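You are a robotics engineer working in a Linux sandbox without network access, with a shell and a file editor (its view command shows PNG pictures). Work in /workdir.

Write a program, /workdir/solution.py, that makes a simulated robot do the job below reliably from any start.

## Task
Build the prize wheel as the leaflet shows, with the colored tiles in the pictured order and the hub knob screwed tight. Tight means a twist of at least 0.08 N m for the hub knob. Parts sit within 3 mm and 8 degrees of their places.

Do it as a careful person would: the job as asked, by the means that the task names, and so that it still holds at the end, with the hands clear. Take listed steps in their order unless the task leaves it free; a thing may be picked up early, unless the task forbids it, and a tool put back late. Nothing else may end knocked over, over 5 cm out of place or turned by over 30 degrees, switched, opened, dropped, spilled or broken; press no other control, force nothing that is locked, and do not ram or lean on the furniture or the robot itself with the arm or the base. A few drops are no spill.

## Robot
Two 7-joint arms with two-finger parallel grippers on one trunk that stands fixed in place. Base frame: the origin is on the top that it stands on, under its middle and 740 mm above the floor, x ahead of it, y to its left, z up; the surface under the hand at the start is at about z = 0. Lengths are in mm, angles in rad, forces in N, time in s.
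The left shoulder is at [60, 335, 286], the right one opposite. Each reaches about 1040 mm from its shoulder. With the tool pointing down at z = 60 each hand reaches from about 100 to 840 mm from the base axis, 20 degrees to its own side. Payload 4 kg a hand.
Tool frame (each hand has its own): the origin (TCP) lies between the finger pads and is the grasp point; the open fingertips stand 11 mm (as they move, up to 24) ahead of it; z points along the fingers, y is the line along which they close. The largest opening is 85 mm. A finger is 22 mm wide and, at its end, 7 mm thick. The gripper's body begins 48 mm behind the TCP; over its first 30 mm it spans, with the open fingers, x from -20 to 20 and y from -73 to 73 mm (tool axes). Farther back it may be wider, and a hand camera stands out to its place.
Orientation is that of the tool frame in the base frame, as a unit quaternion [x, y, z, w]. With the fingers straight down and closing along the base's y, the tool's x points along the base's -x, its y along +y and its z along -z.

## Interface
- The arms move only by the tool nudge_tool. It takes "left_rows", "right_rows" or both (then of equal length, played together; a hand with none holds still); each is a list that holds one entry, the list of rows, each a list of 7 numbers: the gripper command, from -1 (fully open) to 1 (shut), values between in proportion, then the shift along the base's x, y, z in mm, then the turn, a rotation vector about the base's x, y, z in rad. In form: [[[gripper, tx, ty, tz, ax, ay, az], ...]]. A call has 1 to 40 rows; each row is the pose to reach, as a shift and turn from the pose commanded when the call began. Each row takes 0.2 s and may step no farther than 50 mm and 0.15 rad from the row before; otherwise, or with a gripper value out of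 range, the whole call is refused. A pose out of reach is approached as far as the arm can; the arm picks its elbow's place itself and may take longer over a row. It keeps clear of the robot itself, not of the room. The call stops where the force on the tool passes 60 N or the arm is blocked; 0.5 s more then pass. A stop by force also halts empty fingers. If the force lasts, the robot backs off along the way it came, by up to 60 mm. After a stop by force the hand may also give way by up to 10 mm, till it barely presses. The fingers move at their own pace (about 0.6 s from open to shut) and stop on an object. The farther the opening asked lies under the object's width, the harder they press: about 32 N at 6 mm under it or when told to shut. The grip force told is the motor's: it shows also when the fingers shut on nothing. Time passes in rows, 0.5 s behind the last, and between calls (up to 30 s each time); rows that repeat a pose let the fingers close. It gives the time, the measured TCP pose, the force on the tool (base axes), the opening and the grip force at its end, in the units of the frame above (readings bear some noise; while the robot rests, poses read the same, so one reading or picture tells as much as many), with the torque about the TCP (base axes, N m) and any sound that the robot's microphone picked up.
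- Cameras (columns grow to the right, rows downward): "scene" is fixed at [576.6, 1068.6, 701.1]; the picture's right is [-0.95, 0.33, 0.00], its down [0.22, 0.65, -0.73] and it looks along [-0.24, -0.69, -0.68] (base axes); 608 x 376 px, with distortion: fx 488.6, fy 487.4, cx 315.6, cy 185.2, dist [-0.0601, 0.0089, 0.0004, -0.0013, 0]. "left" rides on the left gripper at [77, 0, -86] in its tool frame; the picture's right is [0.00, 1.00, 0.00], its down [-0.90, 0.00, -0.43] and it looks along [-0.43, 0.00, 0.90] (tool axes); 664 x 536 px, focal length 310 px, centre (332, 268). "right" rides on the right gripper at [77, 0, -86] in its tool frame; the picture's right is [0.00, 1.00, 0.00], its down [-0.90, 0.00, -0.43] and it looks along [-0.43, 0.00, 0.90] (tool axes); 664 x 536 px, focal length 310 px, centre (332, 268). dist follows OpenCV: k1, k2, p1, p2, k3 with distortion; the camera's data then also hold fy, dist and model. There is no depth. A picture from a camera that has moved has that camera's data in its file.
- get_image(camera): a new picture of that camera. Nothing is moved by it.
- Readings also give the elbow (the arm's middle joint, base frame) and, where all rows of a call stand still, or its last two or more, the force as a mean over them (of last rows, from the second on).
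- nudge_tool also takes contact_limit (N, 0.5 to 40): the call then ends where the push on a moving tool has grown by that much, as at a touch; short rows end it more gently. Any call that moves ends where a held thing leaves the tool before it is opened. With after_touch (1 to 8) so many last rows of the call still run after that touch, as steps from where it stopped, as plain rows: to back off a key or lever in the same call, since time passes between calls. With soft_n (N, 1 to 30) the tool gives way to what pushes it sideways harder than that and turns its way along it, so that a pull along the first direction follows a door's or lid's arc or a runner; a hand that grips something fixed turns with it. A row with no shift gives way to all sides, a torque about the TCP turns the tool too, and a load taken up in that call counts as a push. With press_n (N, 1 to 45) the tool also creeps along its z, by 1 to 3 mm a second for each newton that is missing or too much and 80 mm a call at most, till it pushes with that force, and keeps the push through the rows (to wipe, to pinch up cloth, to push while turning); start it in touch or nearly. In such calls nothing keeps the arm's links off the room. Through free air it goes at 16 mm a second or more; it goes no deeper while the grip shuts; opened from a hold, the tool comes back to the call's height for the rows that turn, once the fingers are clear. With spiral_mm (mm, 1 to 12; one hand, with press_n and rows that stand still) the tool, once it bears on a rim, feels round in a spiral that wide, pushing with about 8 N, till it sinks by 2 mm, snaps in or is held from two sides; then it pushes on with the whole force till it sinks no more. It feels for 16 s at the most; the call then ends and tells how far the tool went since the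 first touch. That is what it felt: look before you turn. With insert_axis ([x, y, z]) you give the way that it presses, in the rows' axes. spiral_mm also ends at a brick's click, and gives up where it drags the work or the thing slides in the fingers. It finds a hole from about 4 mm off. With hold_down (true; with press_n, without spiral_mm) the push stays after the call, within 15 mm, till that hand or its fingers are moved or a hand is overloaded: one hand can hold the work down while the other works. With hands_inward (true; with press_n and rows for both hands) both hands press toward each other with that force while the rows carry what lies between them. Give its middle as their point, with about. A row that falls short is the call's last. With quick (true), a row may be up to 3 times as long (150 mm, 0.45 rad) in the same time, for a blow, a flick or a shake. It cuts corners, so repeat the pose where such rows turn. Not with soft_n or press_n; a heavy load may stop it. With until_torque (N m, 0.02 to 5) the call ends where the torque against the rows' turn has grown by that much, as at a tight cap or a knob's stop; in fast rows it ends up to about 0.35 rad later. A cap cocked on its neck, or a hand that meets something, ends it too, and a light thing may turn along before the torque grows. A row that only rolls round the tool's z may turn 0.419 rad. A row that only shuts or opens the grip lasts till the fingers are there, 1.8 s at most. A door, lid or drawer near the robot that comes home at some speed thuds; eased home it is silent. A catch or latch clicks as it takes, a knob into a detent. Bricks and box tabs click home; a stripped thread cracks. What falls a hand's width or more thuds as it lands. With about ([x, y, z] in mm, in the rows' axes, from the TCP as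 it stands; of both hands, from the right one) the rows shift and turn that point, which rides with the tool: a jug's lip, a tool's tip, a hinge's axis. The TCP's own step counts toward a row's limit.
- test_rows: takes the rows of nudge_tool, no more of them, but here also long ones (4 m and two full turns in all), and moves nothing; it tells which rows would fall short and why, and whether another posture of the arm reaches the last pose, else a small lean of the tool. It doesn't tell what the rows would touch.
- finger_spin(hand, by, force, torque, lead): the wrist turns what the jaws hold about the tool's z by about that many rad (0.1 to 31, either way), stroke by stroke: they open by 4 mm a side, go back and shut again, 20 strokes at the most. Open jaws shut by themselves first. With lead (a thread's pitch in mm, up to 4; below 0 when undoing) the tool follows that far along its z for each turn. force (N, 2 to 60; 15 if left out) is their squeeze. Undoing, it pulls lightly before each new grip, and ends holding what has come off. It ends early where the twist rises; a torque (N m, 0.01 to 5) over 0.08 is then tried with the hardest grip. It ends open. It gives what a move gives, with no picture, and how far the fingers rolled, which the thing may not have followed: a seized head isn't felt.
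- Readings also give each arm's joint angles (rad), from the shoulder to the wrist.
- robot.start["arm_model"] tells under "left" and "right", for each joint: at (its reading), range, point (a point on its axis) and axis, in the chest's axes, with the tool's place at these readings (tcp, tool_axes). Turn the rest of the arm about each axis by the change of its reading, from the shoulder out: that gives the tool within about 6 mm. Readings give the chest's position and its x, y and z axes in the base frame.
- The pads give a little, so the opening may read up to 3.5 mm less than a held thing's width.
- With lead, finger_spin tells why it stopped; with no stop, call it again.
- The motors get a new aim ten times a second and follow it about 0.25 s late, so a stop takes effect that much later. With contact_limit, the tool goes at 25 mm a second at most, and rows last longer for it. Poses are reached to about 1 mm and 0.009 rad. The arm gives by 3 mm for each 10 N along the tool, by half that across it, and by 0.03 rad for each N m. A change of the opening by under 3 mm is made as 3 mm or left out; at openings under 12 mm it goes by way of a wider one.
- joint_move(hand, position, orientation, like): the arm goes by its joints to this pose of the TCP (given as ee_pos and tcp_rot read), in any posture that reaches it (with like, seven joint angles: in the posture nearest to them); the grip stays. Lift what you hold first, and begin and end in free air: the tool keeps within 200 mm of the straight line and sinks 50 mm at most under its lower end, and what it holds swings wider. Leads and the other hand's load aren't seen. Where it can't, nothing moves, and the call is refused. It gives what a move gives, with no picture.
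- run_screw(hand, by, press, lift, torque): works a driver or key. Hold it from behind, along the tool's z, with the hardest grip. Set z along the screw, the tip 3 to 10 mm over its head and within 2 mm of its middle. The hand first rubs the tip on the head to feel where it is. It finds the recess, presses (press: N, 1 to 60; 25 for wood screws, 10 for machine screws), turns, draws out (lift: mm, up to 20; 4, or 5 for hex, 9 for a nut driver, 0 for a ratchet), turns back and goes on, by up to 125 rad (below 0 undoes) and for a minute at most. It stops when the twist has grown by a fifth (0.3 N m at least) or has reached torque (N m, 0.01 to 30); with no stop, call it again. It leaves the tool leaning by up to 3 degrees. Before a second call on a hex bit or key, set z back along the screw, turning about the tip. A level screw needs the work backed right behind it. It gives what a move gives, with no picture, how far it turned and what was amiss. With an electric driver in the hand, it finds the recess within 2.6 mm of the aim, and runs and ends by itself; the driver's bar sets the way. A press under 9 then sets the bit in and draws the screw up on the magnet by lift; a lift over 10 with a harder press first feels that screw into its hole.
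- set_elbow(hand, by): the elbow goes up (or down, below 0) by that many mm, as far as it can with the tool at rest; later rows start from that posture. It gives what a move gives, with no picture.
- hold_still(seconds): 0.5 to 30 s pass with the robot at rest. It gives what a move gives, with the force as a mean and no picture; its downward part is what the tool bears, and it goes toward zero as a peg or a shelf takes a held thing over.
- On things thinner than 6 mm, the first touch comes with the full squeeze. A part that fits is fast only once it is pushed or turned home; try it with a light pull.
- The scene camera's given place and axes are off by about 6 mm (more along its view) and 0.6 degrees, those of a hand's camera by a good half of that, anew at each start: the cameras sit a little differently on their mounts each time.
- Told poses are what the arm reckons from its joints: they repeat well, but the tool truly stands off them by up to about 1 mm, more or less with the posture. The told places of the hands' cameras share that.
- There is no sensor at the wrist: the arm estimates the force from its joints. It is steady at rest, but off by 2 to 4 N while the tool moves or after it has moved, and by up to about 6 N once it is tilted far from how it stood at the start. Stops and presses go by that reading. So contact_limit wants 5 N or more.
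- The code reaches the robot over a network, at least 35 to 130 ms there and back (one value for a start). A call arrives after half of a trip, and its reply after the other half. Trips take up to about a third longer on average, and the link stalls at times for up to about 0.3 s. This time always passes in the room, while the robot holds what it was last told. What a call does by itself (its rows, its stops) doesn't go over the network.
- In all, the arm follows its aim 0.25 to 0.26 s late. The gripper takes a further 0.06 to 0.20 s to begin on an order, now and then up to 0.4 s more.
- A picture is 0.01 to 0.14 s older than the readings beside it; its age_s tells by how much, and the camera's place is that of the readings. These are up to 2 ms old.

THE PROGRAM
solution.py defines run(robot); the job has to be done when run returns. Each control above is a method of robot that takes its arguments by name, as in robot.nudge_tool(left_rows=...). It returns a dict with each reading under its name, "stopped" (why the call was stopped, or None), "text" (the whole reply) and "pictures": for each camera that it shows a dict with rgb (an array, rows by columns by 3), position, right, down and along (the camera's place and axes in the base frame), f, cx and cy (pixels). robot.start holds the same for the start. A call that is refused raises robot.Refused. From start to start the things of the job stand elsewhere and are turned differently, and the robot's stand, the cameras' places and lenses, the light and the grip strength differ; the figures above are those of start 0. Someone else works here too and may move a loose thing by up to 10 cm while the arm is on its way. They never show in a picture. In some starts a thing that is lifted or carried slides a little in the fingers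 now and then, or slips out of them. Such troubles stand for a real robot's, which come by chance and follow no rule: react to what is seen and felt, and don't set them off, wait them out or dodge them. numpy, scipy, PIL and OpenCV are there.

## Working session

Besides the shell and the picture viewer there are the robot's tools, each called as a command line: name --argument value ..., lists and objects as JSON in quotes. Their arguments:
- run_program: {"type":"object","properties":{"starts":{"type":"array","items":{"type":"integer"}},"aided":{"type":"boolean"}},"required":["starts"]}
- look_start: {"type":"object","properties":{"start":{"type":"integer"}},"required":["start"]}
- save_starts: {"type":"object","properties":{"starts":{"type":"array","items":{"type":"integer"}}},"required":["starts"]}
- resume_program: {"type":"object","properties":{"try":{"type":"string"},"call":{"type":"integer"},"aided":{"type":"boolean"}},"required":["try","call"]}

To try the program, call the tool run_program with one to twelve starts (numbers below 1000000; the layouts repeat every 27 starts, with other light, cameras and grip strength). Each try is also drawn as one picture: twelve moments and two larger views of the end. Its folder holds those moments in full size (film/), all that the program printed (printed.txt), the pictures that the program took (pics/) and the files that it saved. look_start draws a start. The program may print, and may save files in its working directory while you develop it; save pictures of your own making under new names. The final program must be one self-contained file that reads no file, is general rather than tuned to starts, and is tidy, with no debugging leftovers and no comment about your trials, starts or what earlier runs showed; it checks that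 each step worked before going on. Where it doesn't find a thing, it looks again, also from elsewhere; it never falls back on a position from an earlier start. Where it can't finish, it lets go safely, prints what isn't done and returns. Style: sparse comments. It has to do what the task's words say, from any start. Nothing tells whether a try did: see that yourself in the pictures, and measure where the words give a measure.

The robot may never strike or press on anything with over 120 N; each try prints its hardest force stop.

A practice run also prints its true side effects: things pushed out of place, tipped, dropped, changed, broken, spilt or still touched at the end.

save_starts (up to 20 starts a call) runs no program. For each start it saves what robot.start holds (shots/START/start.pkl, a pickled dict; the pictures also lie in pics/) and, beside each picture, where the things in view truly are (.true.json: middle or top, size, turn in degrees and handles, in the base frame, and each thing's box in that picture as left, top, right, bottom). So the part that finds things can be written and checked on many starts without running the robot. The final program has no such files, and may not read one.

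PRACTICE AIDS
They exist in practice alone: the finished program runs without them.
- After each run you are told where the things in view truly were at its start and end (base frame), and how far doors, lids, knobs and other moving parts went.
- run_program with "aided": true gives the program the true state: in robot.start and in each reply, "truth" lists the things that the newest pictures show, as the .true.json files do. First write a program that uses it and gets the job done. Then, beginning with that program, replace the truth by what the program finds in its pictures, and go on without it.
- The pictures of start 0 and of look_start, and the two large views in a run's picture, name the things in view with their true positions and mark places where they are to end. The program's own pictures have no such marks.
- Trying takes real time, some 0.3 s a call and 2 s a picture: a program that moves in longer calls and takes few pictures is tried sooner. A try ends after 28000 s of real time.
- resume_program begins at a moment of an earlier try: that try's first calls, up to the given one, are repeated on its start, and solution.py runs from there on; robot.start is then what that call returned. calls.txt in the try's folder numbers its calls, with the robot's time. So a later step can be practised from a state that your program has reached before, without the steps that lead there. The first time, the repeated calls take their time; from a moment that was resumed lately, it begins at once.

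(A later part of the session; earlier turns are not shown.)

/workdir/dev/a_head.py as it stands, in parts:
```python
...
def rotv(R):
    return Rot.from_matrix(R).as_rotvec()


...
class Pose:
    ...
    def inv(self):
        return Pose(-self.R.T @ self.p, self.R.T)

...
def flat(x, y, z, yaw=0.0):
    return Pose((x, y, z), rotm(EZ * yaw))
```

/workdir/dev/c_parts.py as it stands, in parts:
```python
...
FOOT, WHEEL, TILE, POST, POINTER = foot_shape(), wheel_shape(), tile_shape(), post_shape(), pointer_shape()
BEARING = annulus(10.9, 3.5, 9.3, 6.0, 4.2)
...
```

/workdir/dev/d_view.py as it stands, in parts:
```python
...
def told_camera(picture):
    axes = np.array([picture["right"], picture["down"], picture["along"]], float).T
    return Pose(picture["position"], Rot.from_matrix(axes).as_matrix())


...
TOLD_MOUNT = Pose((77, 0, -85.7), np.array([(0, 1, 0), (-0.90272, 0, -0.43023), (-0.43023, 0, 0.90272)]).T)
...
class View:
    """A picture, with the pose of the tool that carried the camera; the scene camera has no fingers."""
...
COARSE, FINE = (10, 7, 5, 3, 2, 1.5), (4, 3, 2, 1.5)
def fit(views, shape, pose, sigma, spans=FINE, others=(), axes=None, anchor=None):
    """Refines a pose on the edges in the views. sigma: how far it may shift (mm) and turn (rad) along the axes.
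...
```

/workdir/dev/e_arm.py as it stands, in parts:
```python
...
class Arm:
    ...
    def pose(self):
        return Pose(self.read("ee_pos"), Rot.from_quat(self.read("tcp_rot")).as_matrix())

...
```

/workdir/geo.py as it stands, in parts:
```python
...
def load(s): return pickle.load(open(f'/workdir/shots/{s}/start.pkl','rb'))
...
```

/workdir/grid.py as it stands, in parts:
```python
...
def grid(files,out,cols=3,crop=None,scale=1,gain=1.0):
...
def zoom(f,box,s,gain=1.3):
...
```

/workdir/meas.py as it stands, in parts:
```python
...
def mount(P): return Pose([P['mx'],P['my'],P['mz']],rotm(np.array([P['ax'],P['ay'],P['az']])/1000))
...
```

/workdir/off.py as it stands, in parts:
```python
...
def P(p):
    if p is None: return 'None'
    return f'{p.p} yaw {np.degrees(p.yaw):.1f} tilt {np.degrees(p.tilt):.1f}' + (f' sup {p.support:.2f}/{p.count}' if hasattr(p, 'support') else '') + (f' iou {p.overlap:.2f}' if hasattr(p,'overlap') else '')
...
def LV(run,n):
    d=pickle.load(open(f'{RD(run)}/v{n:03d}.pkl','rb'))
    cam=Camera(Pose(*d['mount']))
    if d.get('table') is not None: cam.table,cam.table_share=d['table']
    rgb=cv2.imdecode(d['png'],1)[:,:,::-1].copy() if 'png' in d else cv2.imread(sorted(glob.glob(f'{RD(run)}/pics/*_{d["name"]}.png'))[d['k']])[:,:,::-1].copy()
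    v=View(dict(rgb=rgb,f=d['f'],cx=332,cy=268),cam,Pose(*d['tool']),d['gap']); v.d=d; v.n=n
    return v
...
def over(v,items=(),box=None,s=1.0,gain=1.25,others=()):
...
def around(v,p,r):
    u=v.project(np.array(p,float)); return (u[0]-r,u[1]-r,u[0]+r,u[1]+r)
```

View /workdir/runs/011_start0/film.png

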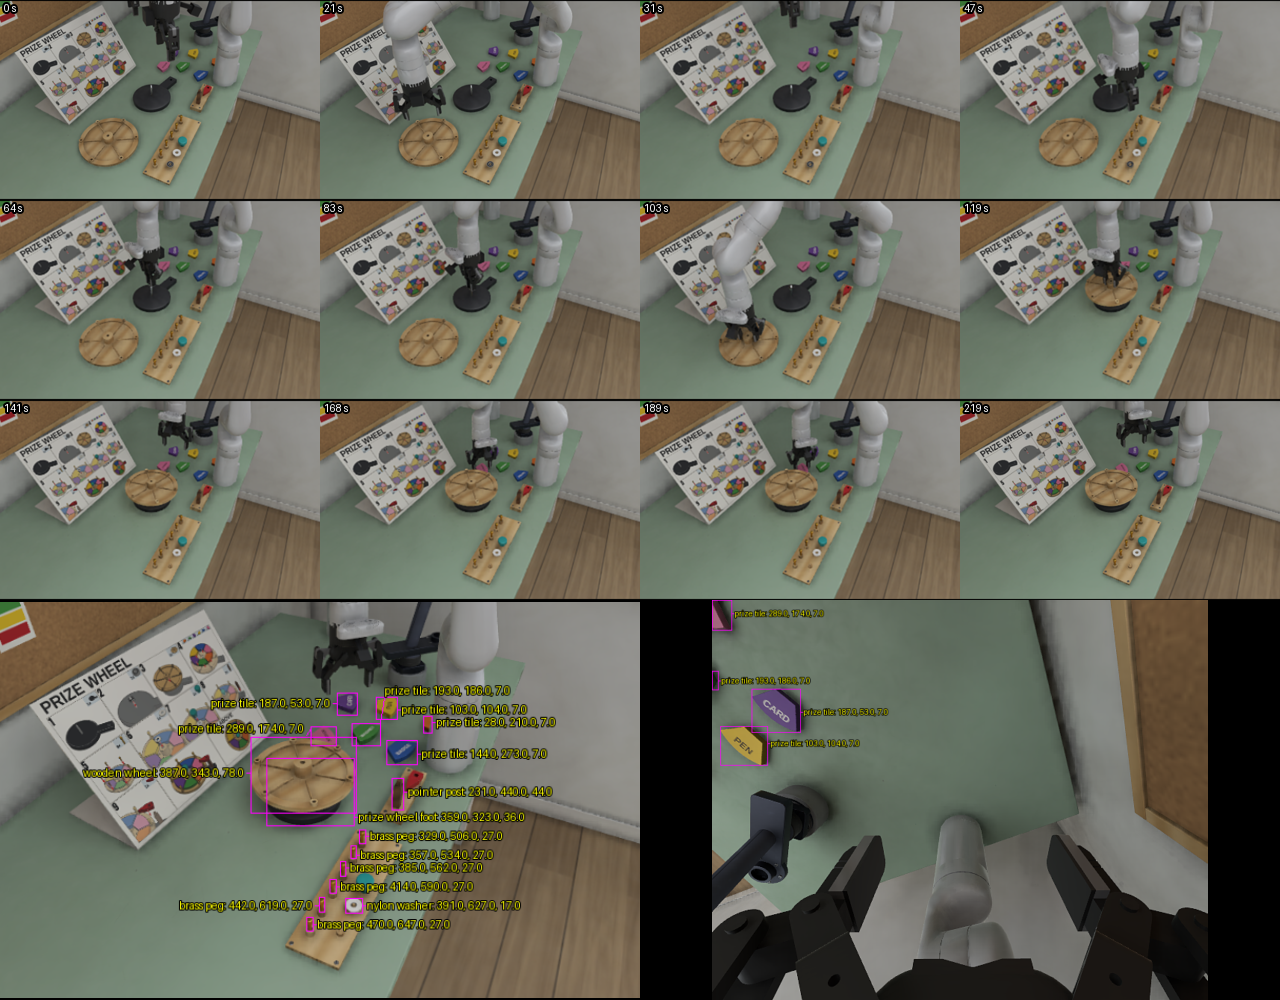

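```bash
cd /workdir && cat > t1.py <<'E'
from off import *
ims=[]
for n,p in ((14,(426,662,19)),(15,(387,341,70)),(16,(387,341,55)),(5,(387,341,50)),(6,(387,341,50)),(20,(387,341,90))):
    v=LV('011',n); ims.append(over(v,[],around(v,p,50),4.4,gain=1.8))
grid(ims,'v/a.png',cols=3)
E
python3 t1.py; grep -n "" runs/011_start0/calls.txt | sed -n 30,60p | tr '\n' ';'
```

```text
30:30 52.2 s get_image;31:31 54.1 s nudge_tool;32:32 54.2 s get_image;33:33 56.5 s nudge_tool;34:34 58.0 s nudge_tool;35:35 59.6 s nudge_tool;36:36 62.7 s nudge_tool;37:37 62.8 s get_image;38:38 63.9 s nudge_tool;39:39 66.2 s nudge_tool;40:40 75.4 s nudge_tool;41:41 82.8 s nudge_tool;42:42 90.6 s nudge_tool;43:43 92.3 s nudge_tool;44:44 93.9 s nudge_tool;45:45 95.3 s nudge_tool;46:46 96.3 s nudge_tool;47:47 96.5 s get_image;48:48 98.9 s nudge_tool;49:49 99.0 s get_image;50:50 100.4 s nudge_tool;51:51 100.5 s get_image;52:52 102.9 s nudge_tool;53:53 104.3 s nudge_tool;54:54 105.7 s nudge_tool;55:55 108.4 s nudge_tool;56:56 108.5 s get_image;57:57 109.5 s nudge_tool;58:58 111.6 s nudge_tool;59:59 119.2 s nudge_tool;60:60 125.6 s nudge_tool;
```

View /workdir/v/a.png

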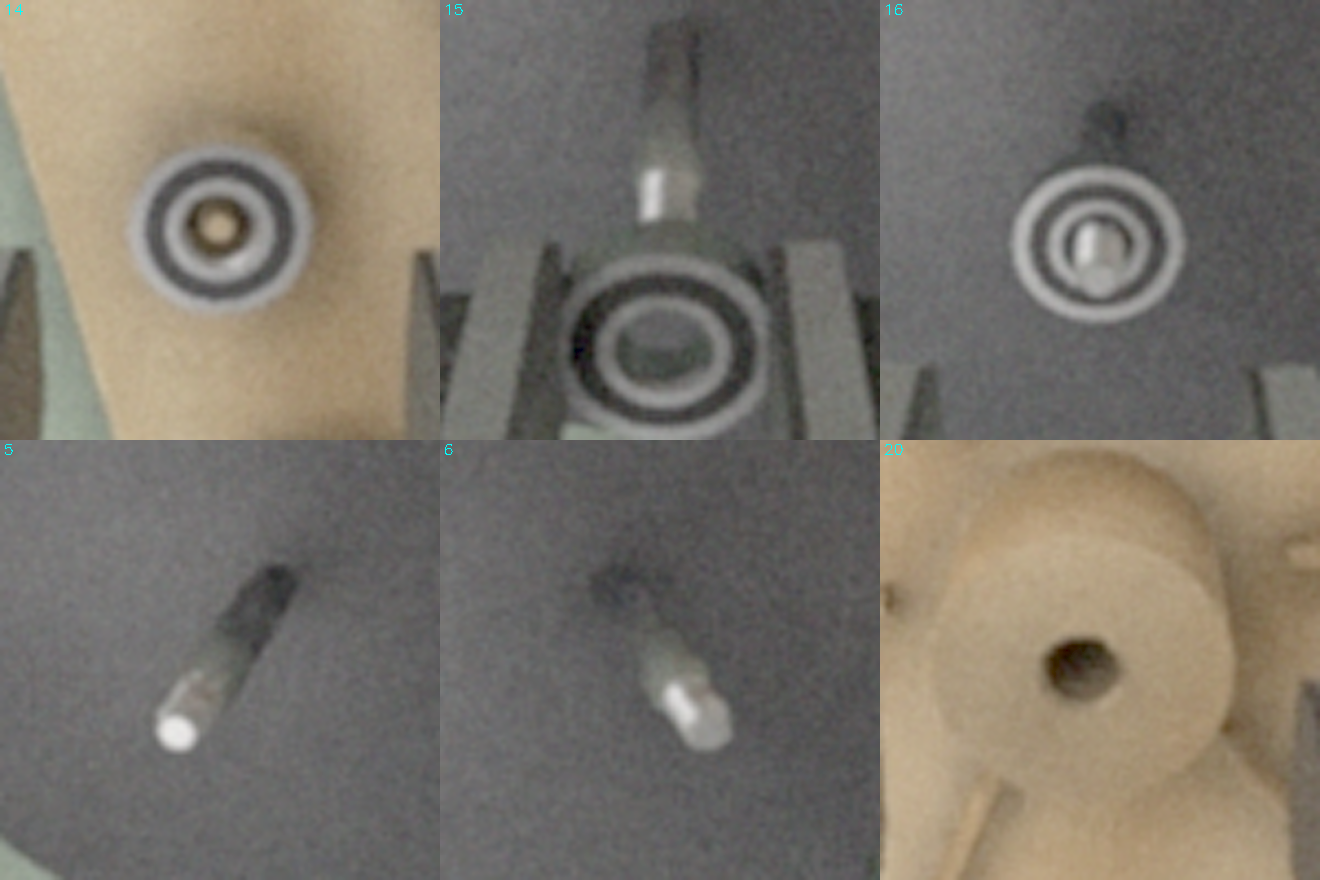

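```bash
cd /workdir && cat > solution.py <<'E'
import numpy as np
def run(robot):
    print(list(robot.start.keys()))
    def show(t,r): print(t,r['time'],r['left_ee_pos'],r['left_ft_force'],r['left_finger_gap'],r['stopped'])
    show('start',robot.start)
    robot.get_image(camera='left')
    for f in (8,15,22,30,40):
        r=robot.nudge_tool(left_rows=[[[1,0,0,0,0,0,0]]*10],press_n=f); show(f,r)
    robot.get_image(camera='left')
E
```

```text
(no output)
```

resume_program --try "011_start0" --call 39

```text
start 0: the program ran to its end; ended at 78 s after 7 calls; force stops 1, the hardest at 60 N; side effects: wheel foot is still touched; wheel bearing is still touched; picture: runs/012_start0/film.png
truly, at the start (base frame, mm): prize wheel foot middle [359.0, 322.0, 36.0], turned -147.0 degrees; ball bearing middle [427.0, 662.0, 19.0], turned -135.0 degrees; wooden wheel middle [587.0, 496.0, 16.0], turned -135.0 degrees; prize tile middle [274.0, 154.0, 7.0], turned -134.0 degrees; brass peg middle [470.0, 647.0, 27.0], turned -135.0 degrees; prize tile middle [144.0, 273.0, 7.0], turned -152.0 degrees; brass peg middle [442.0, 619.0, 27.0], turned -135.0 degrees; prize tile middle [103.0, 104.0, 7.0], turned -122.0 degrees; brass peg middle [414.0, 590.0, 27.0], turned -135.0 degrees; prize tile middle [187.0, 53.0, 7.0], turned -113.0 degrees; brass peg middle [385.0, 562.0, 27.0], turned -135.0 degrees; prize tile middle [193.0, 186.0, 7.0], turned -147.0 degrees; brass peg middle [357.0, 534.0, 27.0], turned -135.0 degrees; prize tile middle [28.0, 210.0, 7.0], turned -120.0 degrees; brass peg middle [329.0, 506.0, 27.0], turned -135.0 degrees; nylon washer middle [391.0, 627.0, 17.0], turned -135.0 degrees
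truly, at the end (base frame, mm): prize wheel foot middle [357.0, 321.0, 36.0], turned -147.0 degrees; ball bearing middle [386.0, 339.0, 61.0], turned -140.0 degrees; wooden wheel middle [587.0, 496.0, 16.0], turned -135.0 degrees; prize tile middle [274.0, 154.0, 7.0], turned -134.0 degrees; brass peg middle [470.0, 647.0, 27.0], turned -135.0 degrees; prize tile middle [144.0, 273.0, 7.0], turned -152.0 degrees; brass peg middle [442.0, 619.0, 27.0], turned -135.0 degrees; prize tile middle [103.0, 104.0, 7.0], turned -122.0 degrees; brass peg middle [414.0, 590.0, 27.0], turned -135.0 degrees; prize tile middle [187.0, 53.0, 7.0], turned -113.0 degrees; brass peg middle [385.0, 562.0, 27.0], turned -135.0 degrees; prize tile middle [193.0, 186.0, 7.0], turned -147.0 degrees; brass peg middle [357.0, 534.0, 27.0], turned -135.0 degrees; prize tile middle [28.0, 210.0, 7.0], turned -120.0 degrees; brass peg middle [329.0, 506.0, 27.0], turned -135.0 degrees; nylon washer middle [391.0, 627.0, 17.0], turned -135.0 degrees
['stopped', 'text', 'time', 'left_ee_pos', 'left_tcp_rot', 'left_ft_force', 'left_torque', 'left_finger_gap', 'left_gripper_force', 'left_joint angles', 'left_elbow', 'right_ee_pos', 'right_tcp_rot', 'right_ft_force', 'right_torque', 'right_finger_gap', 'right_gripper_force', 'right_joint angles', 'right_elbow', "left joints allow a turn about the tool's z of", 'chest position', 'chest axes', 'stopped in row 8 (left hand)', 'pictures', 'arm_model']
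start 66.2 [388.2, 340.9, 83.7] [1.5, -0.7, -2.5] 20.8 stopped in row 8 (left hand): the force on the tool changed by as much as was asked; the commanded pose now lies on the row's line, as far along as the tool got
8 69.0 [388.2, 340.8, 82.5] [0.4, -1.2, 7.0] 20.3 None
15 71.6 [388.2, 340.8, 82.4] [-1.3, -1.4, 14.7] 20.3 None
22 74.2 [388.8, 341.1, 75.6] [-1.7, 1.4, 18.4] 20.3 None
30 76.8 [389.4, 341.3, 52.8] [0.1, -0.3, 17.0] 20.0 None
40 78.1 [387.5, 339.7, 41.5] [-0.2, -4.7, -0.8] 18.5 stopped in row 4 (left hand): the force on the tool passed its limit at 60 N (the readings are from after the stop); the commanded pose is now the measured one
```

```bash
cd /workdir && ls -la v runs/002_start1/pics runs/004_start0/pics | grep png | awk '{print $9}' | tr '\n' ' '; python3 -c "
from grid import *
import glob
f=sorted(glob.glob('runs/002_start1/pics/*.png'))+sorted(glob.glob('runs/004_start0/pics/*.png'))
grid(f,'v/a.png',cols=6,scale=0.38)"
```

```text
000_left.png 000_right.png 000_scene.png 000_left.png 000_right.png 000_scene.png 004_left.png 006_left.png 008_left.png 010_left.png 012_left.png 015_left.png 017_left.png 019_left.png 022_left.png a.png b.png m0.png m1.png m2.png 
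```

View /workdir/v/a.png

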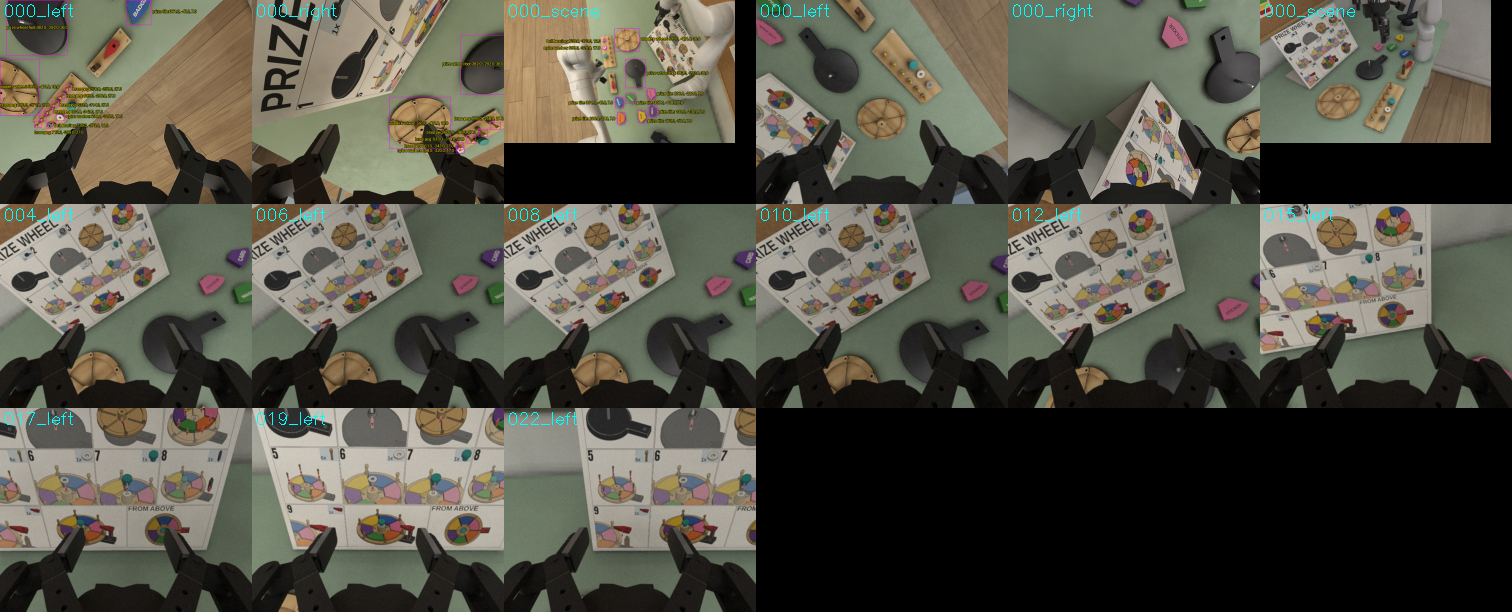

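```bash
cd /workdir && python3 -c "
from grid import *
d='runs/004_start0/pics/'
grid([zoom(d+'015_left.png',(0,0,330,170),4,1.4),zoom(d+'019_left.png',(200,0,530,110),4,1.4)],'v/a.png',cols=1)"
```

```text
(no output)
```

View /workdir/v/a.png

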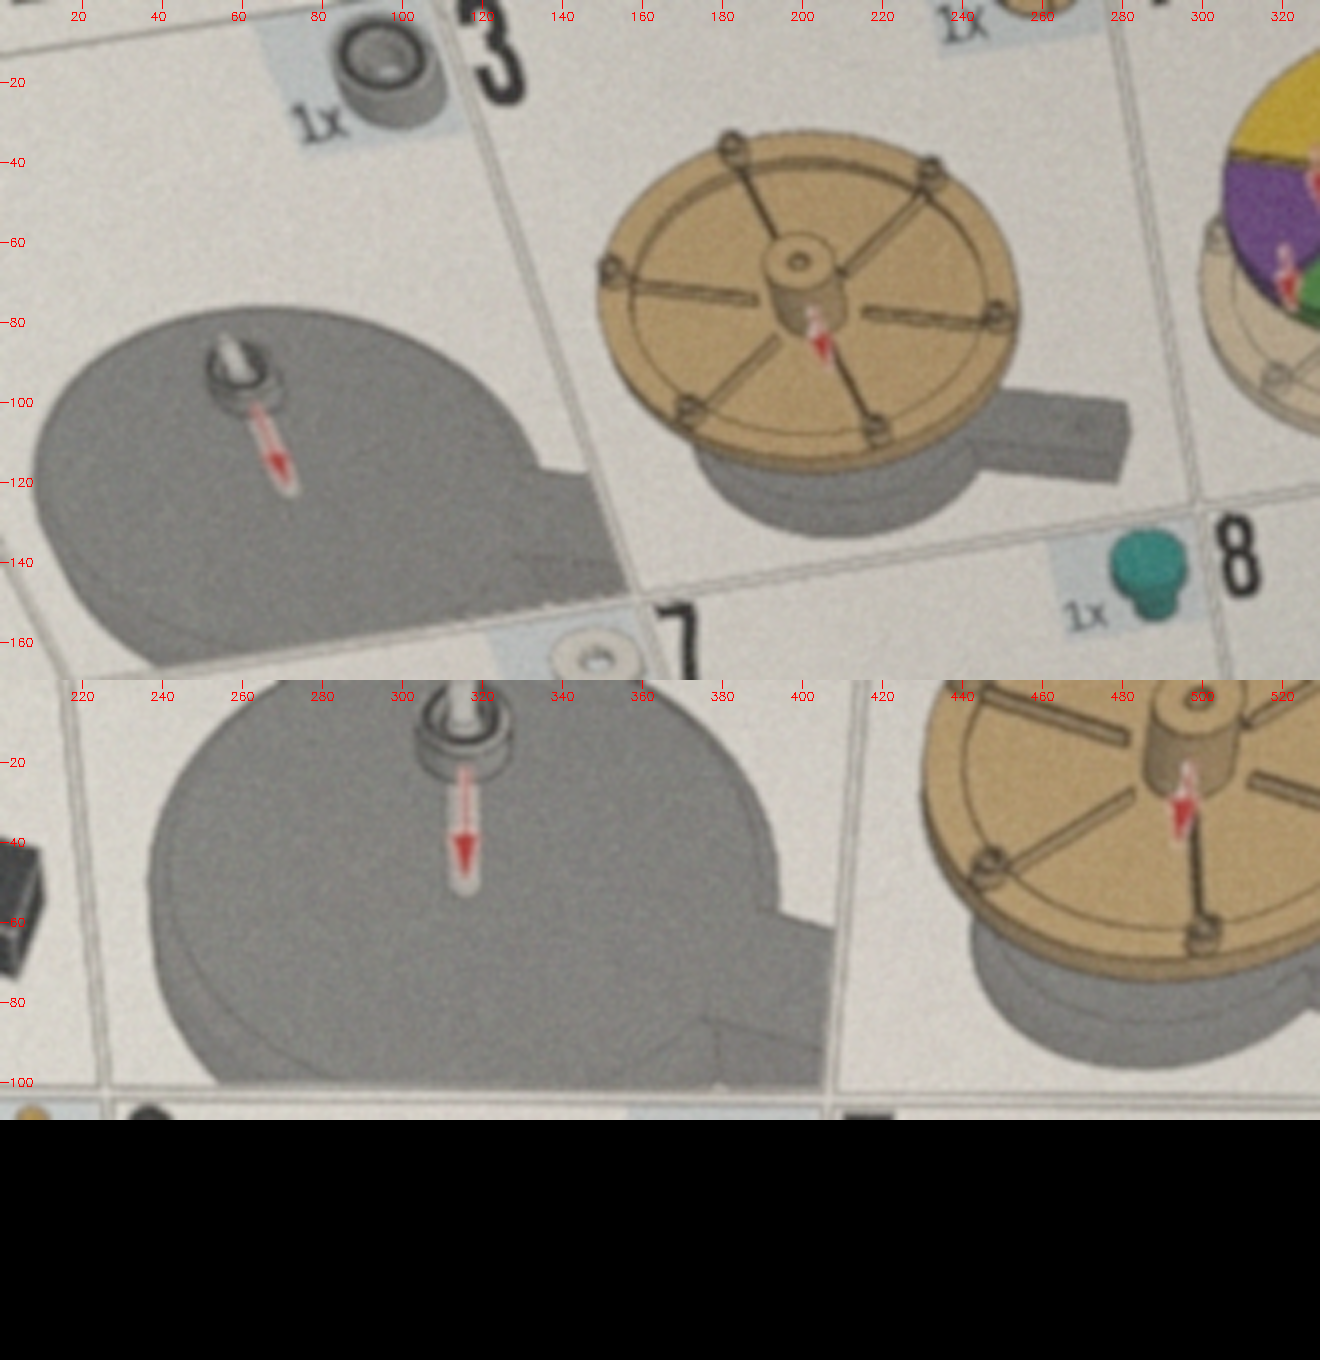

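```bash
cd /workdir && cat > dev/x3.py <<'E'
np.set_printoptions(precision=2, suppress=True, linewidth=170)
def run(robot):
    a=Arm(robot,'left'); a.opening=0
    p0=a.aim; cur=np.zeros(3)
    def go(d,n,**o):
        nonlocal cur
        d=np.array(d,float)
        r=robot.nudge_tool(left_rows=[[[1,*(d*(k+1)/n),0,0,0] for k in range(n)]],**o); cur=cur+d
        t=told_camera(robot.get_image(camera='left')['pictures']['left'])*TOLD_MOUNT.inv()
        print(d,n,o,'cam',t.p-p0.p-cur,rotv(t.R@p0.R.T)*1000,'read',np.array(r['left_ee_pos'])-p0.p-cur,r['left_ft_force'],r['left_finger_gap'],r['stopped'])
    for k in range(2):
        go([0,0,20],2); go([0,0,-20],7,contact_limit=8)
        go([0,0,20],2); go([0,0,-20],7)
    for k in range(3): go([0,0,0],3)
    go([0,0,20],2)
    for k in range(5): go([0,0,-2],1)
    for k in range(4): go([.5,0,-1],1)
    for k in range(4): go([-.5,0,0],1)
E
cd dev; cat a_head.py b_shape.py c_parts.py d_view.py e_arm.py x3.py > ../solution.py
```

```text
(no output)
```

resume_program --try "011_start0" --call 36

```text
start 0: the program ran to its end; ended at 94 s after 50 calls; force stops 0; side effects: wheel bearing is still touched; picture: runs/013_start0/film.png
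truly, at the start (base frame, mm): prize wheel foot middle [359.0, 322.0, 36.0], turned -147.0 degrees; ball bearing middle [427.0, 662.0, 19.0], turned -135.0 degrees; wooden wheel middle [587.0, 496.0, 16.0], turned -135.0 degrees; prize tile middle [274.0, 154.0, 7.0], turned -134.0 degrees; brass peg middle [470.0, 647.0, 27.0], turned -135.0 degrees; prize tile middle [144.0, 273.0, 7.0], turned -152.0 degrees; brass peg middle [442.0, 619.0, 27.0], turned -135.0 degrees; prize tile middle [103.0, 104.0, 7.0], turned -122.0 degrees; brass peg middle [414.0, 590.0, 27.0], turned -135.0 degrees; prize tile middle [187.0, 53.0, 7.0], turned -113.0 degrees; brass peg middle [385.0, 562.0, 27.0], turned -135.0 degrees; prize tile middle [193.0, 186.0, 7.0], turned -147.0 degrees; brass peg middle [357.0, 534.0, 27.0], turned -135.0 degrees; prize tile middle [28.0, 210.0, 7.0], turned -120.0 degrees; brass peg middle [329.0, 506.0, 27.0], turned -135.0 degrees; nylon washer middle [391.0, 627.0, 17.0], turned -135.0 degrees
truly, at the end (base frame, mm): prize wheel foot middle [359.0, 322.0, 36.0], turned -147.0 degrees; ball bearing middle [387.0, 341.0, 96.0], turned -147.0 degrees; wooden wheel middle [587.0, 496.0, 16.0], turned -135.0 degrees; prize tile middle [274.0, 154.0, 7.0], turned -134.0 degrees; brass peg middle [470.0, 647.0, 27.0], turned -135.0 degrees; prize tile middle [144.0, 273.0, 7.0], turned -152.0 degrees; brass peg middle [442.0, 619.0, 27.0], turned -135.0 degrees; prize tile middle [103.0, 104.0, 7.0], turned -122.0 degrees; brass peg middle [414.0, 590.0, 27.0], turned -135.0 degrees; prize tile middle [187.0, 53.0, 7.0], turned -113.0 degrees; brass peg middle [385.0, 562.0, 27.0], turned -135.0 degrees; prize tile middle [193.0, 186.0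, 7.0], turned -147.0 degrees; brass peg middle [357.0, 534.0, 27.0], turned -135.0 degrees; prize tile middle [28.0, 210.0, 7.0], turned -120.0 degrees; brass peg middle [329.0, 506.0, 27.0], turned -135.0 degrees; nylon washer middle [391.0, 627.0, 17.0], turned -135.0 degrees
-0.48  0.28 -0.38] [ 0.55  0.47 -1.12] read [ 0.   0.5 -0.5] [-0.1, -0.2, -0.3] 21.3 None
[ 0.  0. 20.] 2 {} cam [-0.27 -0.03 -0.57] [ 0.88 -0.64 -0.64] read [ 0.4 -0.1 -0.5] [-1.9, -2.4, -1.3] 21.3 None
[  0.   0. -20.] 7 {'contact_limit': 8} cam [-0.37  0.61 -0.6 ] [ 1.    0.36 -1.11] read [ 0.5  0.6 -0.6] [1.9, -0.6, 2.2] 21.3 None
[ 0.  0. 20.] 2 {} cam [-0.59  0.42 -0.44] [ 0.58 -0.32 -0.29] read [ 0.1  0.5 -0.4] [1.0, -0.1, -3.0] 21.3 None
[  0.   0. -20.] 7 {} cam [-0.05  0.4  -0.71] [ 0.93  0.21 -1.01] read [ 0.6  0.7 -0.7] [-1.4, -3.3, 1.3] 21.3 None
[0. 0. 0.] 3 {} cam [-0.01  0.37 -0.63] [ 0.99 -0.15 -0.6 ] read [ 0.6  0.8 -0.7] [-1.3, -3.2, 1.3] 21.3 None
[0. 0. 0.] 3 {} cam [-0.02  0.37 -0.63] [ 0.91 -0.11 -0.67] read [ 0.6  0.8 -0.7] [-1.4, -3.2, 1.4] 21.3 None
[0. 0. 0.] 3 {} cam [-0.02  0.37 -0.63] [ 0.97 -0.11 -0.6 ] read [ 0.6  0.7 -0.7] [-1.2, -3.2, 1.4] 21.3 None
[ 0.  0. 20.] 2 {} cam [-0.27  0.78 -0.67] [ 0.97 -0.65 -0.72] read [ 0.2  0.8 -0.6] [1.4, 0.5, 0.3] 21.3 None
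[ 0.  0. -2.] 1 {} cam [-0.27  0.56 -0.38] [ 0.62  0.44 -0.79] read [ 0.3  0.7 -0.3] [-0.3, -0.1, 1.1] 21.3 None
[ 0.  0. -2.] 1 {} cam [-0.36  0.52 -0.58] [ 0.42  0.39 -0.51] read [ 0.2  0.8 -0.8] [0.1, -0.4, 0.9] 21.3 None
[ 0.  0. -2.] 1 {} cam [-0.34  0.66 -0.81] [ 0.63  0.08 -0.8 ] read [ 0.2  0.8 -0.7] [0.3, 0.2, 0.3] 21.3 None
[ 0.  0. -2.] 1 {} cam [-0.33  0.58 -0.92] [ 0.69 -0.01 -1.02] read [ 0.3  0.7 -1. ] [-0.6, -0.9, -0.2] 21.3 None
[ 0.  0. -2.] 1 {} cam [-0.57  0.71 -0.89] [ 1.05  0.46 -1.01] read [ 0.2  0.6 -1. ] [-0.7, -1.8, -0.5] 21.3 None
[ 0.5  0.  -1. ] 1 {} cam [ 0.17  0.59 -0.92] [ 0.93 -0.02 -0.89] read [ 0.7  0.3 -0.9] [-0.7, -1.1, -1.7] 21.3 None
[ 0.5  0.  -1. ] 1 {} cam [-0.24  0.31 -0.92] [ 1.04  0.03 -0.98] read [ 0.2  0.3 -0.8] [-0.2, 0.2, -1.4] 21.3 None
[ 0.5  0.  -1. ] 1 {} cam [-0.03  0.32 -0.53] [ 1.14 -0.05 -1.03] read [ 0.6  0.  -0.7] [0.1, -0.2, -1.1] 21.3 None
[ 0.5  0.  -1. ] 1 {} cam [-0.8   0.36 -0.54] [ 0.71 -0.33 -0.77] read [-0.3  0.3 -0.8] [0.3, -0.9, -0.4] 21.3 None
[-0.5  0.   0. ] 1 {} cam [-0.2   0.45 -0.54] [ 0.67 -0.33 -0.7 ] read [ 0.4  0.4 -0.8] [0.3, -0.9, -0.5] 21.3 None
[-0.5  0.   0. ] 1 {} cam [-0.6   1.07 -0.64] [ 0.89 -0.32 -0.63] read [ 0.2  0.5 -0.8] [0.9, -0.8, -0.4] 21.3 None
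[-0.5  0.   0. ] 1 {} cam [-0.01  0.98 -0.64] [ 0.9  -0.23 -0.75] read [ 0.8  0.5 -0.7] [0.9, -1.0, -0.4] 21.3 None
[-0.5  0.   0. ] 1 {} cam [-0.5   0.31  0.45] [ 0.97 -0.37 -1.08] read [-0.2  0.2 -0.8] [0.8, -0.6, -1.2] 21.3 None
```

```bash
cd /workdir && cat runs/013*/printed.txt | cut -c1-200
```

```text
[ 0.  0. 20.] 2 {} cam [-0.77  0.02 -0.26] [ 0.87 -0.51  0.04] read [-0.1  0.1 -0.2] [1.0, -1.1, -0.9] 21.3 None
[  0.   0. -20.] 7 {'contact_limit': 8} cam [-0.29  0.53 -0.78] [ 0.97  0.51 -1.43] read [ 0.4  0.7 -1.1] [-0.2, -1.0, -0.4] 21.3 None
[ 0.  0. 20.] 2 {} cam [-0.28  0.51 -0.34] [ 0.51 -0.4  -0.27] read [ 0.3  0.4 -0.6] [-1.9, -0.9, -0.1] 21.3 None
[  0.   0. -20.] 7 {} cam [-0.48  0.28 -0.38] [ 0.55  0.47 -1.12] read [ 0.   0.5 -0.5] [-0.1, -0.2, -0.3] 21.3 None
[ 0.  0. 20.] 2 {} cam [-0.27 -0.03 -0.57] [ 0.88 -0.64 -0.64] read [ 0.4 -0.1 -0.5] [-1.9, -2.4, -1.3] 21.3 None
[  0.   0. -20.] 7 {'contact_limit': 8} cam [-0.37  0.61 -0.6 ] [ 1.    0.36 -1.11] read [ 0.5  0.6 -0.6] [1.9, -0.6, 2.2] 21.3 None
[ 0.  0. 20.] 2 {} cam [-0.59  0.42 -0.44] [ 0.58 -0.32 -0.29] read [ 0.1  0.5 -0.4] [1.0, -0.1, -3.0] 21.3 None
[  0.   0. -20.] 7 {} cam [-0.05  0.4  -0.71] [ 0.93  0.21 -1.01] read [ 0.6  0.7 -0.7] [-1.4, -3.3, 1.3] 21.3 None
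[0. 0. 0.] 3 {} cam [-0.01  0.37 -0.63] [ 0.99 -0.15 -0.6 ] read [ 0.6  0.8 -0.7] [-1.3, -3.2, 1.3] 21.3 None
[0. 0. 0.] 3 {} cam [-0.02  0.37 -0.63] [ 0.91 -0.11 -0.67] read [ 0.6  0.8 -0.7] [-1.4, -3.2, 1.4] 21.3 None
[0. 0. 0.] 3 {} cam [-0.02  0.37 -0.63] [ 0.97 -0.11 -0.6 ] read [ 0.6  0.7 -0.7] [-1.2, -3.2, 1.4] 21.3 None
[ 0.  0. 20.] 2 {} cam [-0.27  0.78 -0.67] [ 0.97 -0.65 -0.72] read [ 0.2  0.8 -0.6] [1.4, 0.5, 0.3] 21.3 None
[ 0.  0. -2.] 1 {} cam [-0.27  0.56 -0.38] [ 0.62  0.44 -0.79] read [ 0.3  0.7 -0.3] [-0.3, -0.1, 1.1] 21.3 None
[ 0.  0. -2.] 1 {} cam [-0.36  0.52 -0.58] [ 0.42  0.39 -0.51] read [ 0.2  0.8 -0.8] [0.1, -0.4, 0.9] 21.3 None
[ 0.  0. -2.] 1 {} cam [-0.34  0.66 -0.81] [ 0.63  0.08 -0.8 ] read [ 0.2  0.8 -0.7] [0.3, 0.2, 0.3] 21.3 None
[ 0.  0. -2.] 1 {} cam [-0.33  0.58 -0.92] [ 0.69 -0.01 -1.02] read [ 0.3  0.7 -1. ] [-0.6, -0.9, -0.2] 21.3 None
[ 0.  0. -2.] 1 {} cam [-0.57  0.71 -0.89] [ 1.05  0.46 -1.01] read [ 0.2  0.6 -1. ] [-0.7, -1.8, -0.5] 21.3 None
[ 0.5  0.  -1. ] 1 {} cam [ 0.17  0.59 -0.92] [ 0.93 -0.02 -0.89] read [ 0.7  0.3 -0.9] [-0.7, -1.1, -1.7] 21.3 None
[ 0.5  0.  -1. ] 1 {} cam [-0.24  0.31 -0.92] [ 1.04  0.03 -0.98] read [ 0.2  0.3 -0.8] [-0.2, 0.2, -1.4] 21.3 None
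[ 0.5  0.  -1. ] 1 {} cam [-0.03  0.32 -0.53] [ 1.14 -0.05 -1.03] read [ 0.6  0.  -0.7] [0.1, -0.2, -1.1] 21.3 None
[ 0.5  0.  -1. ] 1 {} cam [-0.8   0.36 -0.54] [ 0.71 -0.33 -0.77] read [-0.3  0.3 -0.8] [0.3, -0.9, -0.4] 21.3 None
[-0.5  0.   0. ] 1 {} cam [-0.2   0.45 -0.54] [ 0.67 -0.33 -0.7 ] read [ 0.4  0.4 -0.8] [0.3, -0.9, -0.5] 21.3 None
[-0.5  0.   0. ] 1 {} cam [-0.6   1.07 -0.64] [ 0.89 -0.32 -0.63] read [ 0.2  0.5 -0.8] [0.9, -0.8, -0.4] 21.3 None
[-0.5  0.   0. ] 1 {} cam [-0.01  0.98 -0.64] [ 0.9  -0.23 -0.75] read [ 0.8  0.5 -0.7] [0.9, -1.0, -0.4] 21.3 None
[-0.5  0.   0. ] 1 {} cam [-0.5   0.31  0.45] [ 0.97 -0.37 -1.08] read [-0.2  0.2 -0.8] [0.8, -0.6, -1.2] 21.3 None
```

```bash
cd /workdir && cat > t1.py <<'E'
from off import *
import json
v0=LV('011',15); n,hp,hR=v0.d['held']; held=Pose(hp,hR)
def L(f,gap=21.3):
    p=json.load(open(f[:-4]+'.json')); p['rgb']=cv2.imread(f)[:,:,::-1].copy()
    return View(p,v0.camera,told_camera(p)*TOLD_MOUNT.inv(),gap)
foot=flat(387.1,341,-1,np.radians(-147.3))
fs=[f for f in sorted(glob.glob('runs/013*/pics/*_left.png'))]
for f in fs[-25:]:
    v=L(f); q=fit([v],FOOT,foot,[3,3,0.01,0,0,.05],FINE,[(BEARING,v.tool*held)])
    b=fit([v],BEARING,v.tool*held,[1,1,1,.01,.1,0],FINE,axes=v.tool.R)
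    print(f[-12:],v.tool.p,P(q),'|',P(v.tool.inv()*b))
ims=[]
for f in sorted(glob.glob('runs/012*/pics/*_left.png'))[-2:]:
    v=L(f,20.5); q=fit([v],FOOT,foot,[3,3,0.01,0,0,.05],FINE,[(BEARING,v.tool*held)])
    b=fit([v],BEARING,v.tool*held,[1,1,1,.01,.1,0],FINE,axes=v.tool.R)
    print(f[-12:],P(v.tool),P(q),'|',P(b))
    ims.append(over(v,[],around(v,(387,341,62),50),6,gain=1.8))
grid(ims,'v/a.png',cols=2)
E
python3 t1.py
```

```text
048_left.png [386.33 340.62 131.34] [386.93 340.77  -1.  ] yaw -147.2 tilt 0.0 sup 0.92/312 | [-0.03  0.1  21.88] yaw -30.0 tilt 179.7
051_left.png [386.81 341.13 110.82] [387.  340.8  -1. ] yaw -147.3 tilt 0.0 sup 0.92/305 | [-0.1   0.07 21.94] yaw -30.0 tilt 179.2
053_left.png [386.82 341.11 131.26] [387.01 340.73  -1.  ] yaw -147.3 tilt 0.0 sup 0.92/311 | [-0.08  0.14 21.91] yaw -30.0 tilt 179.6
055_left.png [386.62 340.88 111.22] [387.07 340.41  -1.  ] yaw -147.3 tilt 0.0 sup 0.92/306 | [-0.1   0.06 21.93] yaw -30.0 tilt 179.3
057_left.png [386.83 340.57 131.03] [387.12 340.84  -1.  ] yaw -147.2 tilt 0.0 sup 0.90/312 | [-0.12  0.11 22.01] yaw -30.0 tilt 179.5
060_left.png [386.73 341.21 111.  ] [387.   340.64  -1.  ] yaw -147.2 tilt 0.0 sup 0.93/305 | [-0.05  0.09 21.86] yaw -30.0 tilt 179.3
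062_left.png [386.51 341.02 131.16] [386.91 340.59  -1.  ] yaw -147.3 tilt 0.0 sup 0.95/311 | [-0.07  0.09 21.94] yaw -30.0 tilt 179.6
064_left.png [387.05 341.   110.89] [387.07 340.74  -1.  ] yaw -147.3 tilt 0.0 sup 0.90/305 | [-0.17  0.09 22.01] yaw -30.0 tilt 179.1
066_left.png [387.09 340.97 110.97] [387.03 340.65  -1.  ] yaw -147.3 tilt 0.0 sup 0.91/305 | [-0.08  0.1  21.87] yaw -30.0 tilt 179.3
069_left.png [387.08 340.97 110.97] [387.02 340.65  -1.  ] yaw -147.3 tilt 0.0 sup 0.92/305 | [-0.12  0.12 21.96] yaw -30.0 tilt 179.3
071_left.png [387.08 340.97 110.97] [387.03 340.65  -1.  ] yaw -147.3 tilt 0.0 sup 0.93/305 | [-0.19  0.11 22.04] yaw -30.0 tilt 179.1
073_left.png [386.83 341.38 130.93] [387.2  340.82  -1.  ] yaw -147.2 tilt 0.0 sup 0.92/312 | [-0.14  0.12 21.95] yaw -30.0 tilt 179.7
075_left.png [386.83 341.16 129.22] [386.99 340.62  -1.  ] yaw -147.3 tilt 0.0 sup 0.92/312 | [-0.03  0.13 21.88] yaw -30.0 tilt 179.6
077_left.png [386.74 341.12 127.02] [387.03 340.6   -1.  ] yaw -147.2 tilt 0.0 sup 0.93/313 | [-0.06  0.11 21.95] yaw -30.0 tilt 179.7
080_left.png [386.76 341.26 124.79] [387.04 340.76  -1.  ] yaw -147.3 tilt 0.0 sup 0.93/312 | [-0.12  0.16 22.  ] yaw -30.0 tilt 179.5
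082_left.png [386.77 341.18 122.68] [387.09 340.64  -1.  ] yaw -147.2 tilt 0.0 sup 0.92/313 | [-0.05  0.14 21.89] yaw -30.0 tilt 179.9
084_left.png [386.53 341.31 120.71] [386.89 340.75  -1.  ] yaw -147.2 tilt 0.0 sup 0.92/313 | [ 0.02  0.15 21.79] yaw -30.0 tilt 179.6
086_left.png [387.77 341.19 119.68] [387.08 340.99  -1.  ] yaw -147.2 tilt 0.0 sup 0.93/310 | [-0.04  0.16 21.86] yaw -30.0 tilt 179.6
088_left.png [387.86 340.91 118.68] [387.31 340.72  -1.  ] yaw -147.3 tilt 0.0 sup 0.95/310 | [-0.01  0.16 21.83] yaw -30.0 tilt 179.5
090_left.png [388.57 340.92 118.07] [387.07 341.1   -1.  ] yaw -147.2 tilt 0.0 sup 0.86/312 | [ 0.04  0.14 21.76] yaw -30.0 tilt 179.5
093_left.png [388.3  340.96 117.06] [386.85 340.74  -1.  ] yaw -147.3 tilt 0.0 sup 0.91/312 | [-0.07  0.08 21.9 ] yaw -30.0 tilt 179.2
095_left.png [388.4  341.05 117.06] [386.9  340.74  -1.  ] yaw -147.3 tilt 0.0 sup 0.91/312 | [-0.08  0.12 21.84] yaw -30.0 tilt 179.4
097_left.png [387.5  341.67 116.96] [387.03 341.03  -1.  ] yaw -147.3 tilt 0.0 sup 0.93/310 | [ 0.    0.13 21.78] yaw -30.0 tilt 179.5
099_left.png [387.59 341.58 116.96] [387.04 340.99  -1.  ] yaw -147.3 tilt 0.0 sup 0.93/310 | [ 0.09  0.13 21.67] yaw -30.0 tilt 179.4
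101_left.png [386.6  340.91 118.05] [387.07 340.73  -1.  ] yaw -147.3 tilt 0.0 sup 0.89/310 | [-0.06  0.13 21.87] yaw -30.0 tilt 179.4
051_left.png [387.53 341.07  83.63] yaw 17.6 tilt 179.7 [386.94 340.83  -1.  ] yaw -147.2 tilt 0.0 sup 0.87/270 | [387.28 340.91  62.02] yaw 47.6 tilt 0.8 sup 0.55/213
059_left.png [386.97 340.08  41.51] yaw 17.3 tilt 179.6 [385.57 339.28  -1.  ] yaw -147.3 tilt 0.0 sup 0.83/210 | [386.94 339.82  20.11] yaw 47.3 tilt 0.4 sup 0.14/211
```

View /workdir/v/a.png

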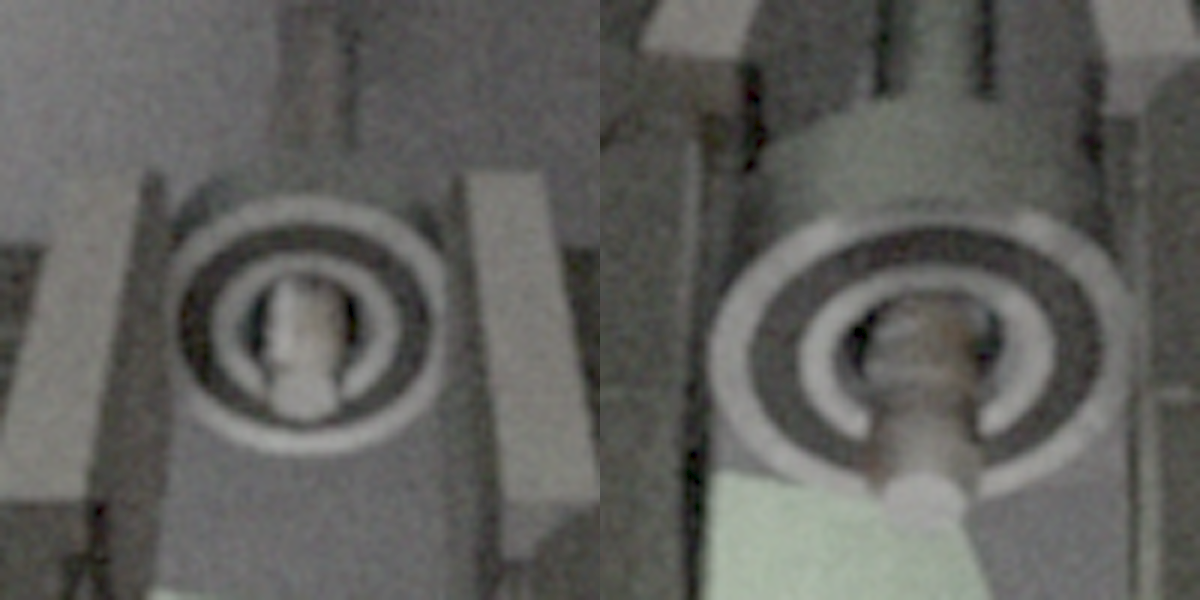

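```bash
cd /workdir && python3 -c "
from off import *
v=LV('011',15); print(repr(v.camera.mount.p), rotv(v.camera.mount.R).round(6).tolist(), v.d['held'][1], rotv(v.d['held'][2]).round(6).tolist())" > t.txt; cat t.txt; cat > dev/x3.py <<'E'
np.set_printoptions(precision=2, suppress=True, linewidth=170)
def run(robot):
    a=Arm(robot,'left'); a.opening=0
    def cam(): return (told_camera(robot.get_image(camera='left')['pictures']['left'])*TOLD_MOUNT.inv()).p
    def go(d,n,**o):
        d=np.array(d,float)
        return robot.nudge_tool(left_rows=[[[1,*(d*(k+1)/n),0,0,0] for k in range(n)]],**o)
    cur=np.zeros(2)
    z0=None
    for o in [(-.4,0),(-.8,0),(-.4,.4),(-.4,-.4),(-.8,-.4),(-.8,.4),(0,-.4),(-1.2,0),(-.4,-.8),(-.4,0),(-.6,-.2),(-.2,-.2),(-.6,.2)]:
        z=a.pose.p[2] if z0 is None else r['left_ee_pos'][2]; z0=1
        go([*(np.array(o)-cur),86-z],2); cur=np.array(o)
        r=go([0,0,-8],6,contact_limit=5)
        print(o,cam()-[387,340.7,0],r['left_ft_force'],r['left_finger_gap'],bool(r['stopped']))
E
cd dev; cat a_head.py b_shape.py c_parts.py d_view.py e_arm.py x3.py > ../solution.py
```

```text
array([ 77.74,   2.06, -91.22]) [-0.345706, -0.351743, 1.538264] [ 0.    0.   21.48] [3.034545, -0.813104, 0.0]
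```

resume_program --try "011_start0" --call 39

```text
start 0: the program ran to its end; ended at 101 s after 39 calls; force stops 0; side effects: wheel bearing is still touched; picture: runs/014_start0/film.png
truly, at the start (base frame, mm): prize wheel foot middle [359.0, 322.0, 36.0], turned -147.0 degrees; ball bearing middle [427.0, 662.0, 19.0], turned -135.0 degrees; wooden wheel middle [587.0, 496.0, 16.0], turned -135.0 degrees; prize tile middle [274.0, 154.0, 7.0], turned -134.0 degrees; brass peg middle [470.0, 647.0, 27.0], turned -135.0 degrees; prize tile middle [144.0, 273.0, 7.0], turned -152.0 degrees; brass peg middle [442.0, 619.0, 27.0], turned -135.0 degrees; prize tile middle [103.0, 104.0, 7.0], turned -122.0 degrees; brass peg middle [414.0, 590.0, 27.0], turned -135.0 degrees; prize tile middle [187.0, 53.0, 7.0], turned -113.0 degrees; brass peg middle [385.0, 562.0, 27.0], turned -135.0 degrees; prize tile middle [193.0, 186.0, 7.0], turned -147.0 degrees; brass peg middle [357.0, 534.0, 27.0], turned -135.0 degrees; prize tile middle [28.0, 210.0, 7.0], turned -120.0 degrees; brass peg middle [329.0, 506.0, 27.0], turned -135.0 degrees; nylon washer middle [391.0, 627.0, 17.0], turned -135.0 degrees
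truly, at the end (base frame, mm): prize wheel foot middle [358.0, 322.0, 36.0], turned -147.0 degrees; ball bearing middle [387.0, 341.0, 62.0], turned -142.0 degrees; wooden wheel middle [587.0, 496.0, 16.0], turned -135.0 degrees; prize tile middle [274.0, 154.0, 7.0], turned -134.0 degrees; brass peg middle [470.0, 647.0, 27.0], turned -135.0 degrees; prize tile middle [144.0, 273.0, 7.0], turned -152.0 degrees; brass peg middle [442.0, 619.0, 27.0], turned -135.0 degrees; prize tile middle [103.0, 104.0, 7.0], turned -122.0 degrees; brass peg middle [414.0, 590.0, 27.0], turned -135.0 degrees; prize tile middle [187.0, 53.0, 7.0], turned -113.0 degrees; brass peg middle [385.0, 562.0, 27.0], turned -135.0 degrees; prize tile middle [193.0, 186.0, 7.0], turned -147.0 degrees; brass peg middle [357.0, 534.0, 27.0], turned -135.0 degrees; prize tile middle [28.0, 210.0, 7.0], turned -120.0 degrees; brass peg middle [329.0, 506.0, 27.0], turned -135.0 degrees; nylon washer middle [391.0, 627.0, 17.0], turned -135.0 degrees
(-0.4, 0) [-0.26  0.26 84.01] [-0.5, -0.9, -1.0] 20.3 True
(-0.8, 0) [-0.28  0.26 84.03] [-1.2, -0.9, -1.2] 20.3 True
(-0.4, 0.4) [-0.28  0.26 84.03] [-1.2, -0.9, -1.3] 20.3 True
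(-0.4, -0.4) [-0.28  0.22 84.1 ] [-1.1, -0.5, -1.2] 20.3 True
(-0.8, -0.4) [-0.36  0.21 84.1 ] [-0.9, -0.5, -1.0] 20.3 True
(-0.8, 0.4) [-0.31  0.23 84.07] [-0.3, -1.1, -1.2] 20.3 True
(0, -0.4) [-0.28  0.25 84.13] [-1.2, -1.0, -1.2] 20.3 True
(-1.2, 0) [-0.31  0.32 84.07] [-0.2, -1.3, -1.2] 20.3 True
(-0.4, -0.8) [-0.35  0.21 84.09] [-0.4, -0.4, -1.1] 20.3 True
(-0.4, 0) [-0.38  0.27 84.12] [-1.1, -1.2, -1.4] 20.3 True
(-0.6, -0.2) [-0.38  0.26 84.13] [-1.4, -1.1, -1.4] 20.3 True
(-0.2, -0.2) [-0.38  0.25 84.13] [-1.3, -1.2, -1.3] 20.3 True
(-0.6, 0.2) [-0.38  0.24 84.13] [-1.2, -1.1, -1.2] 20.3 True
```

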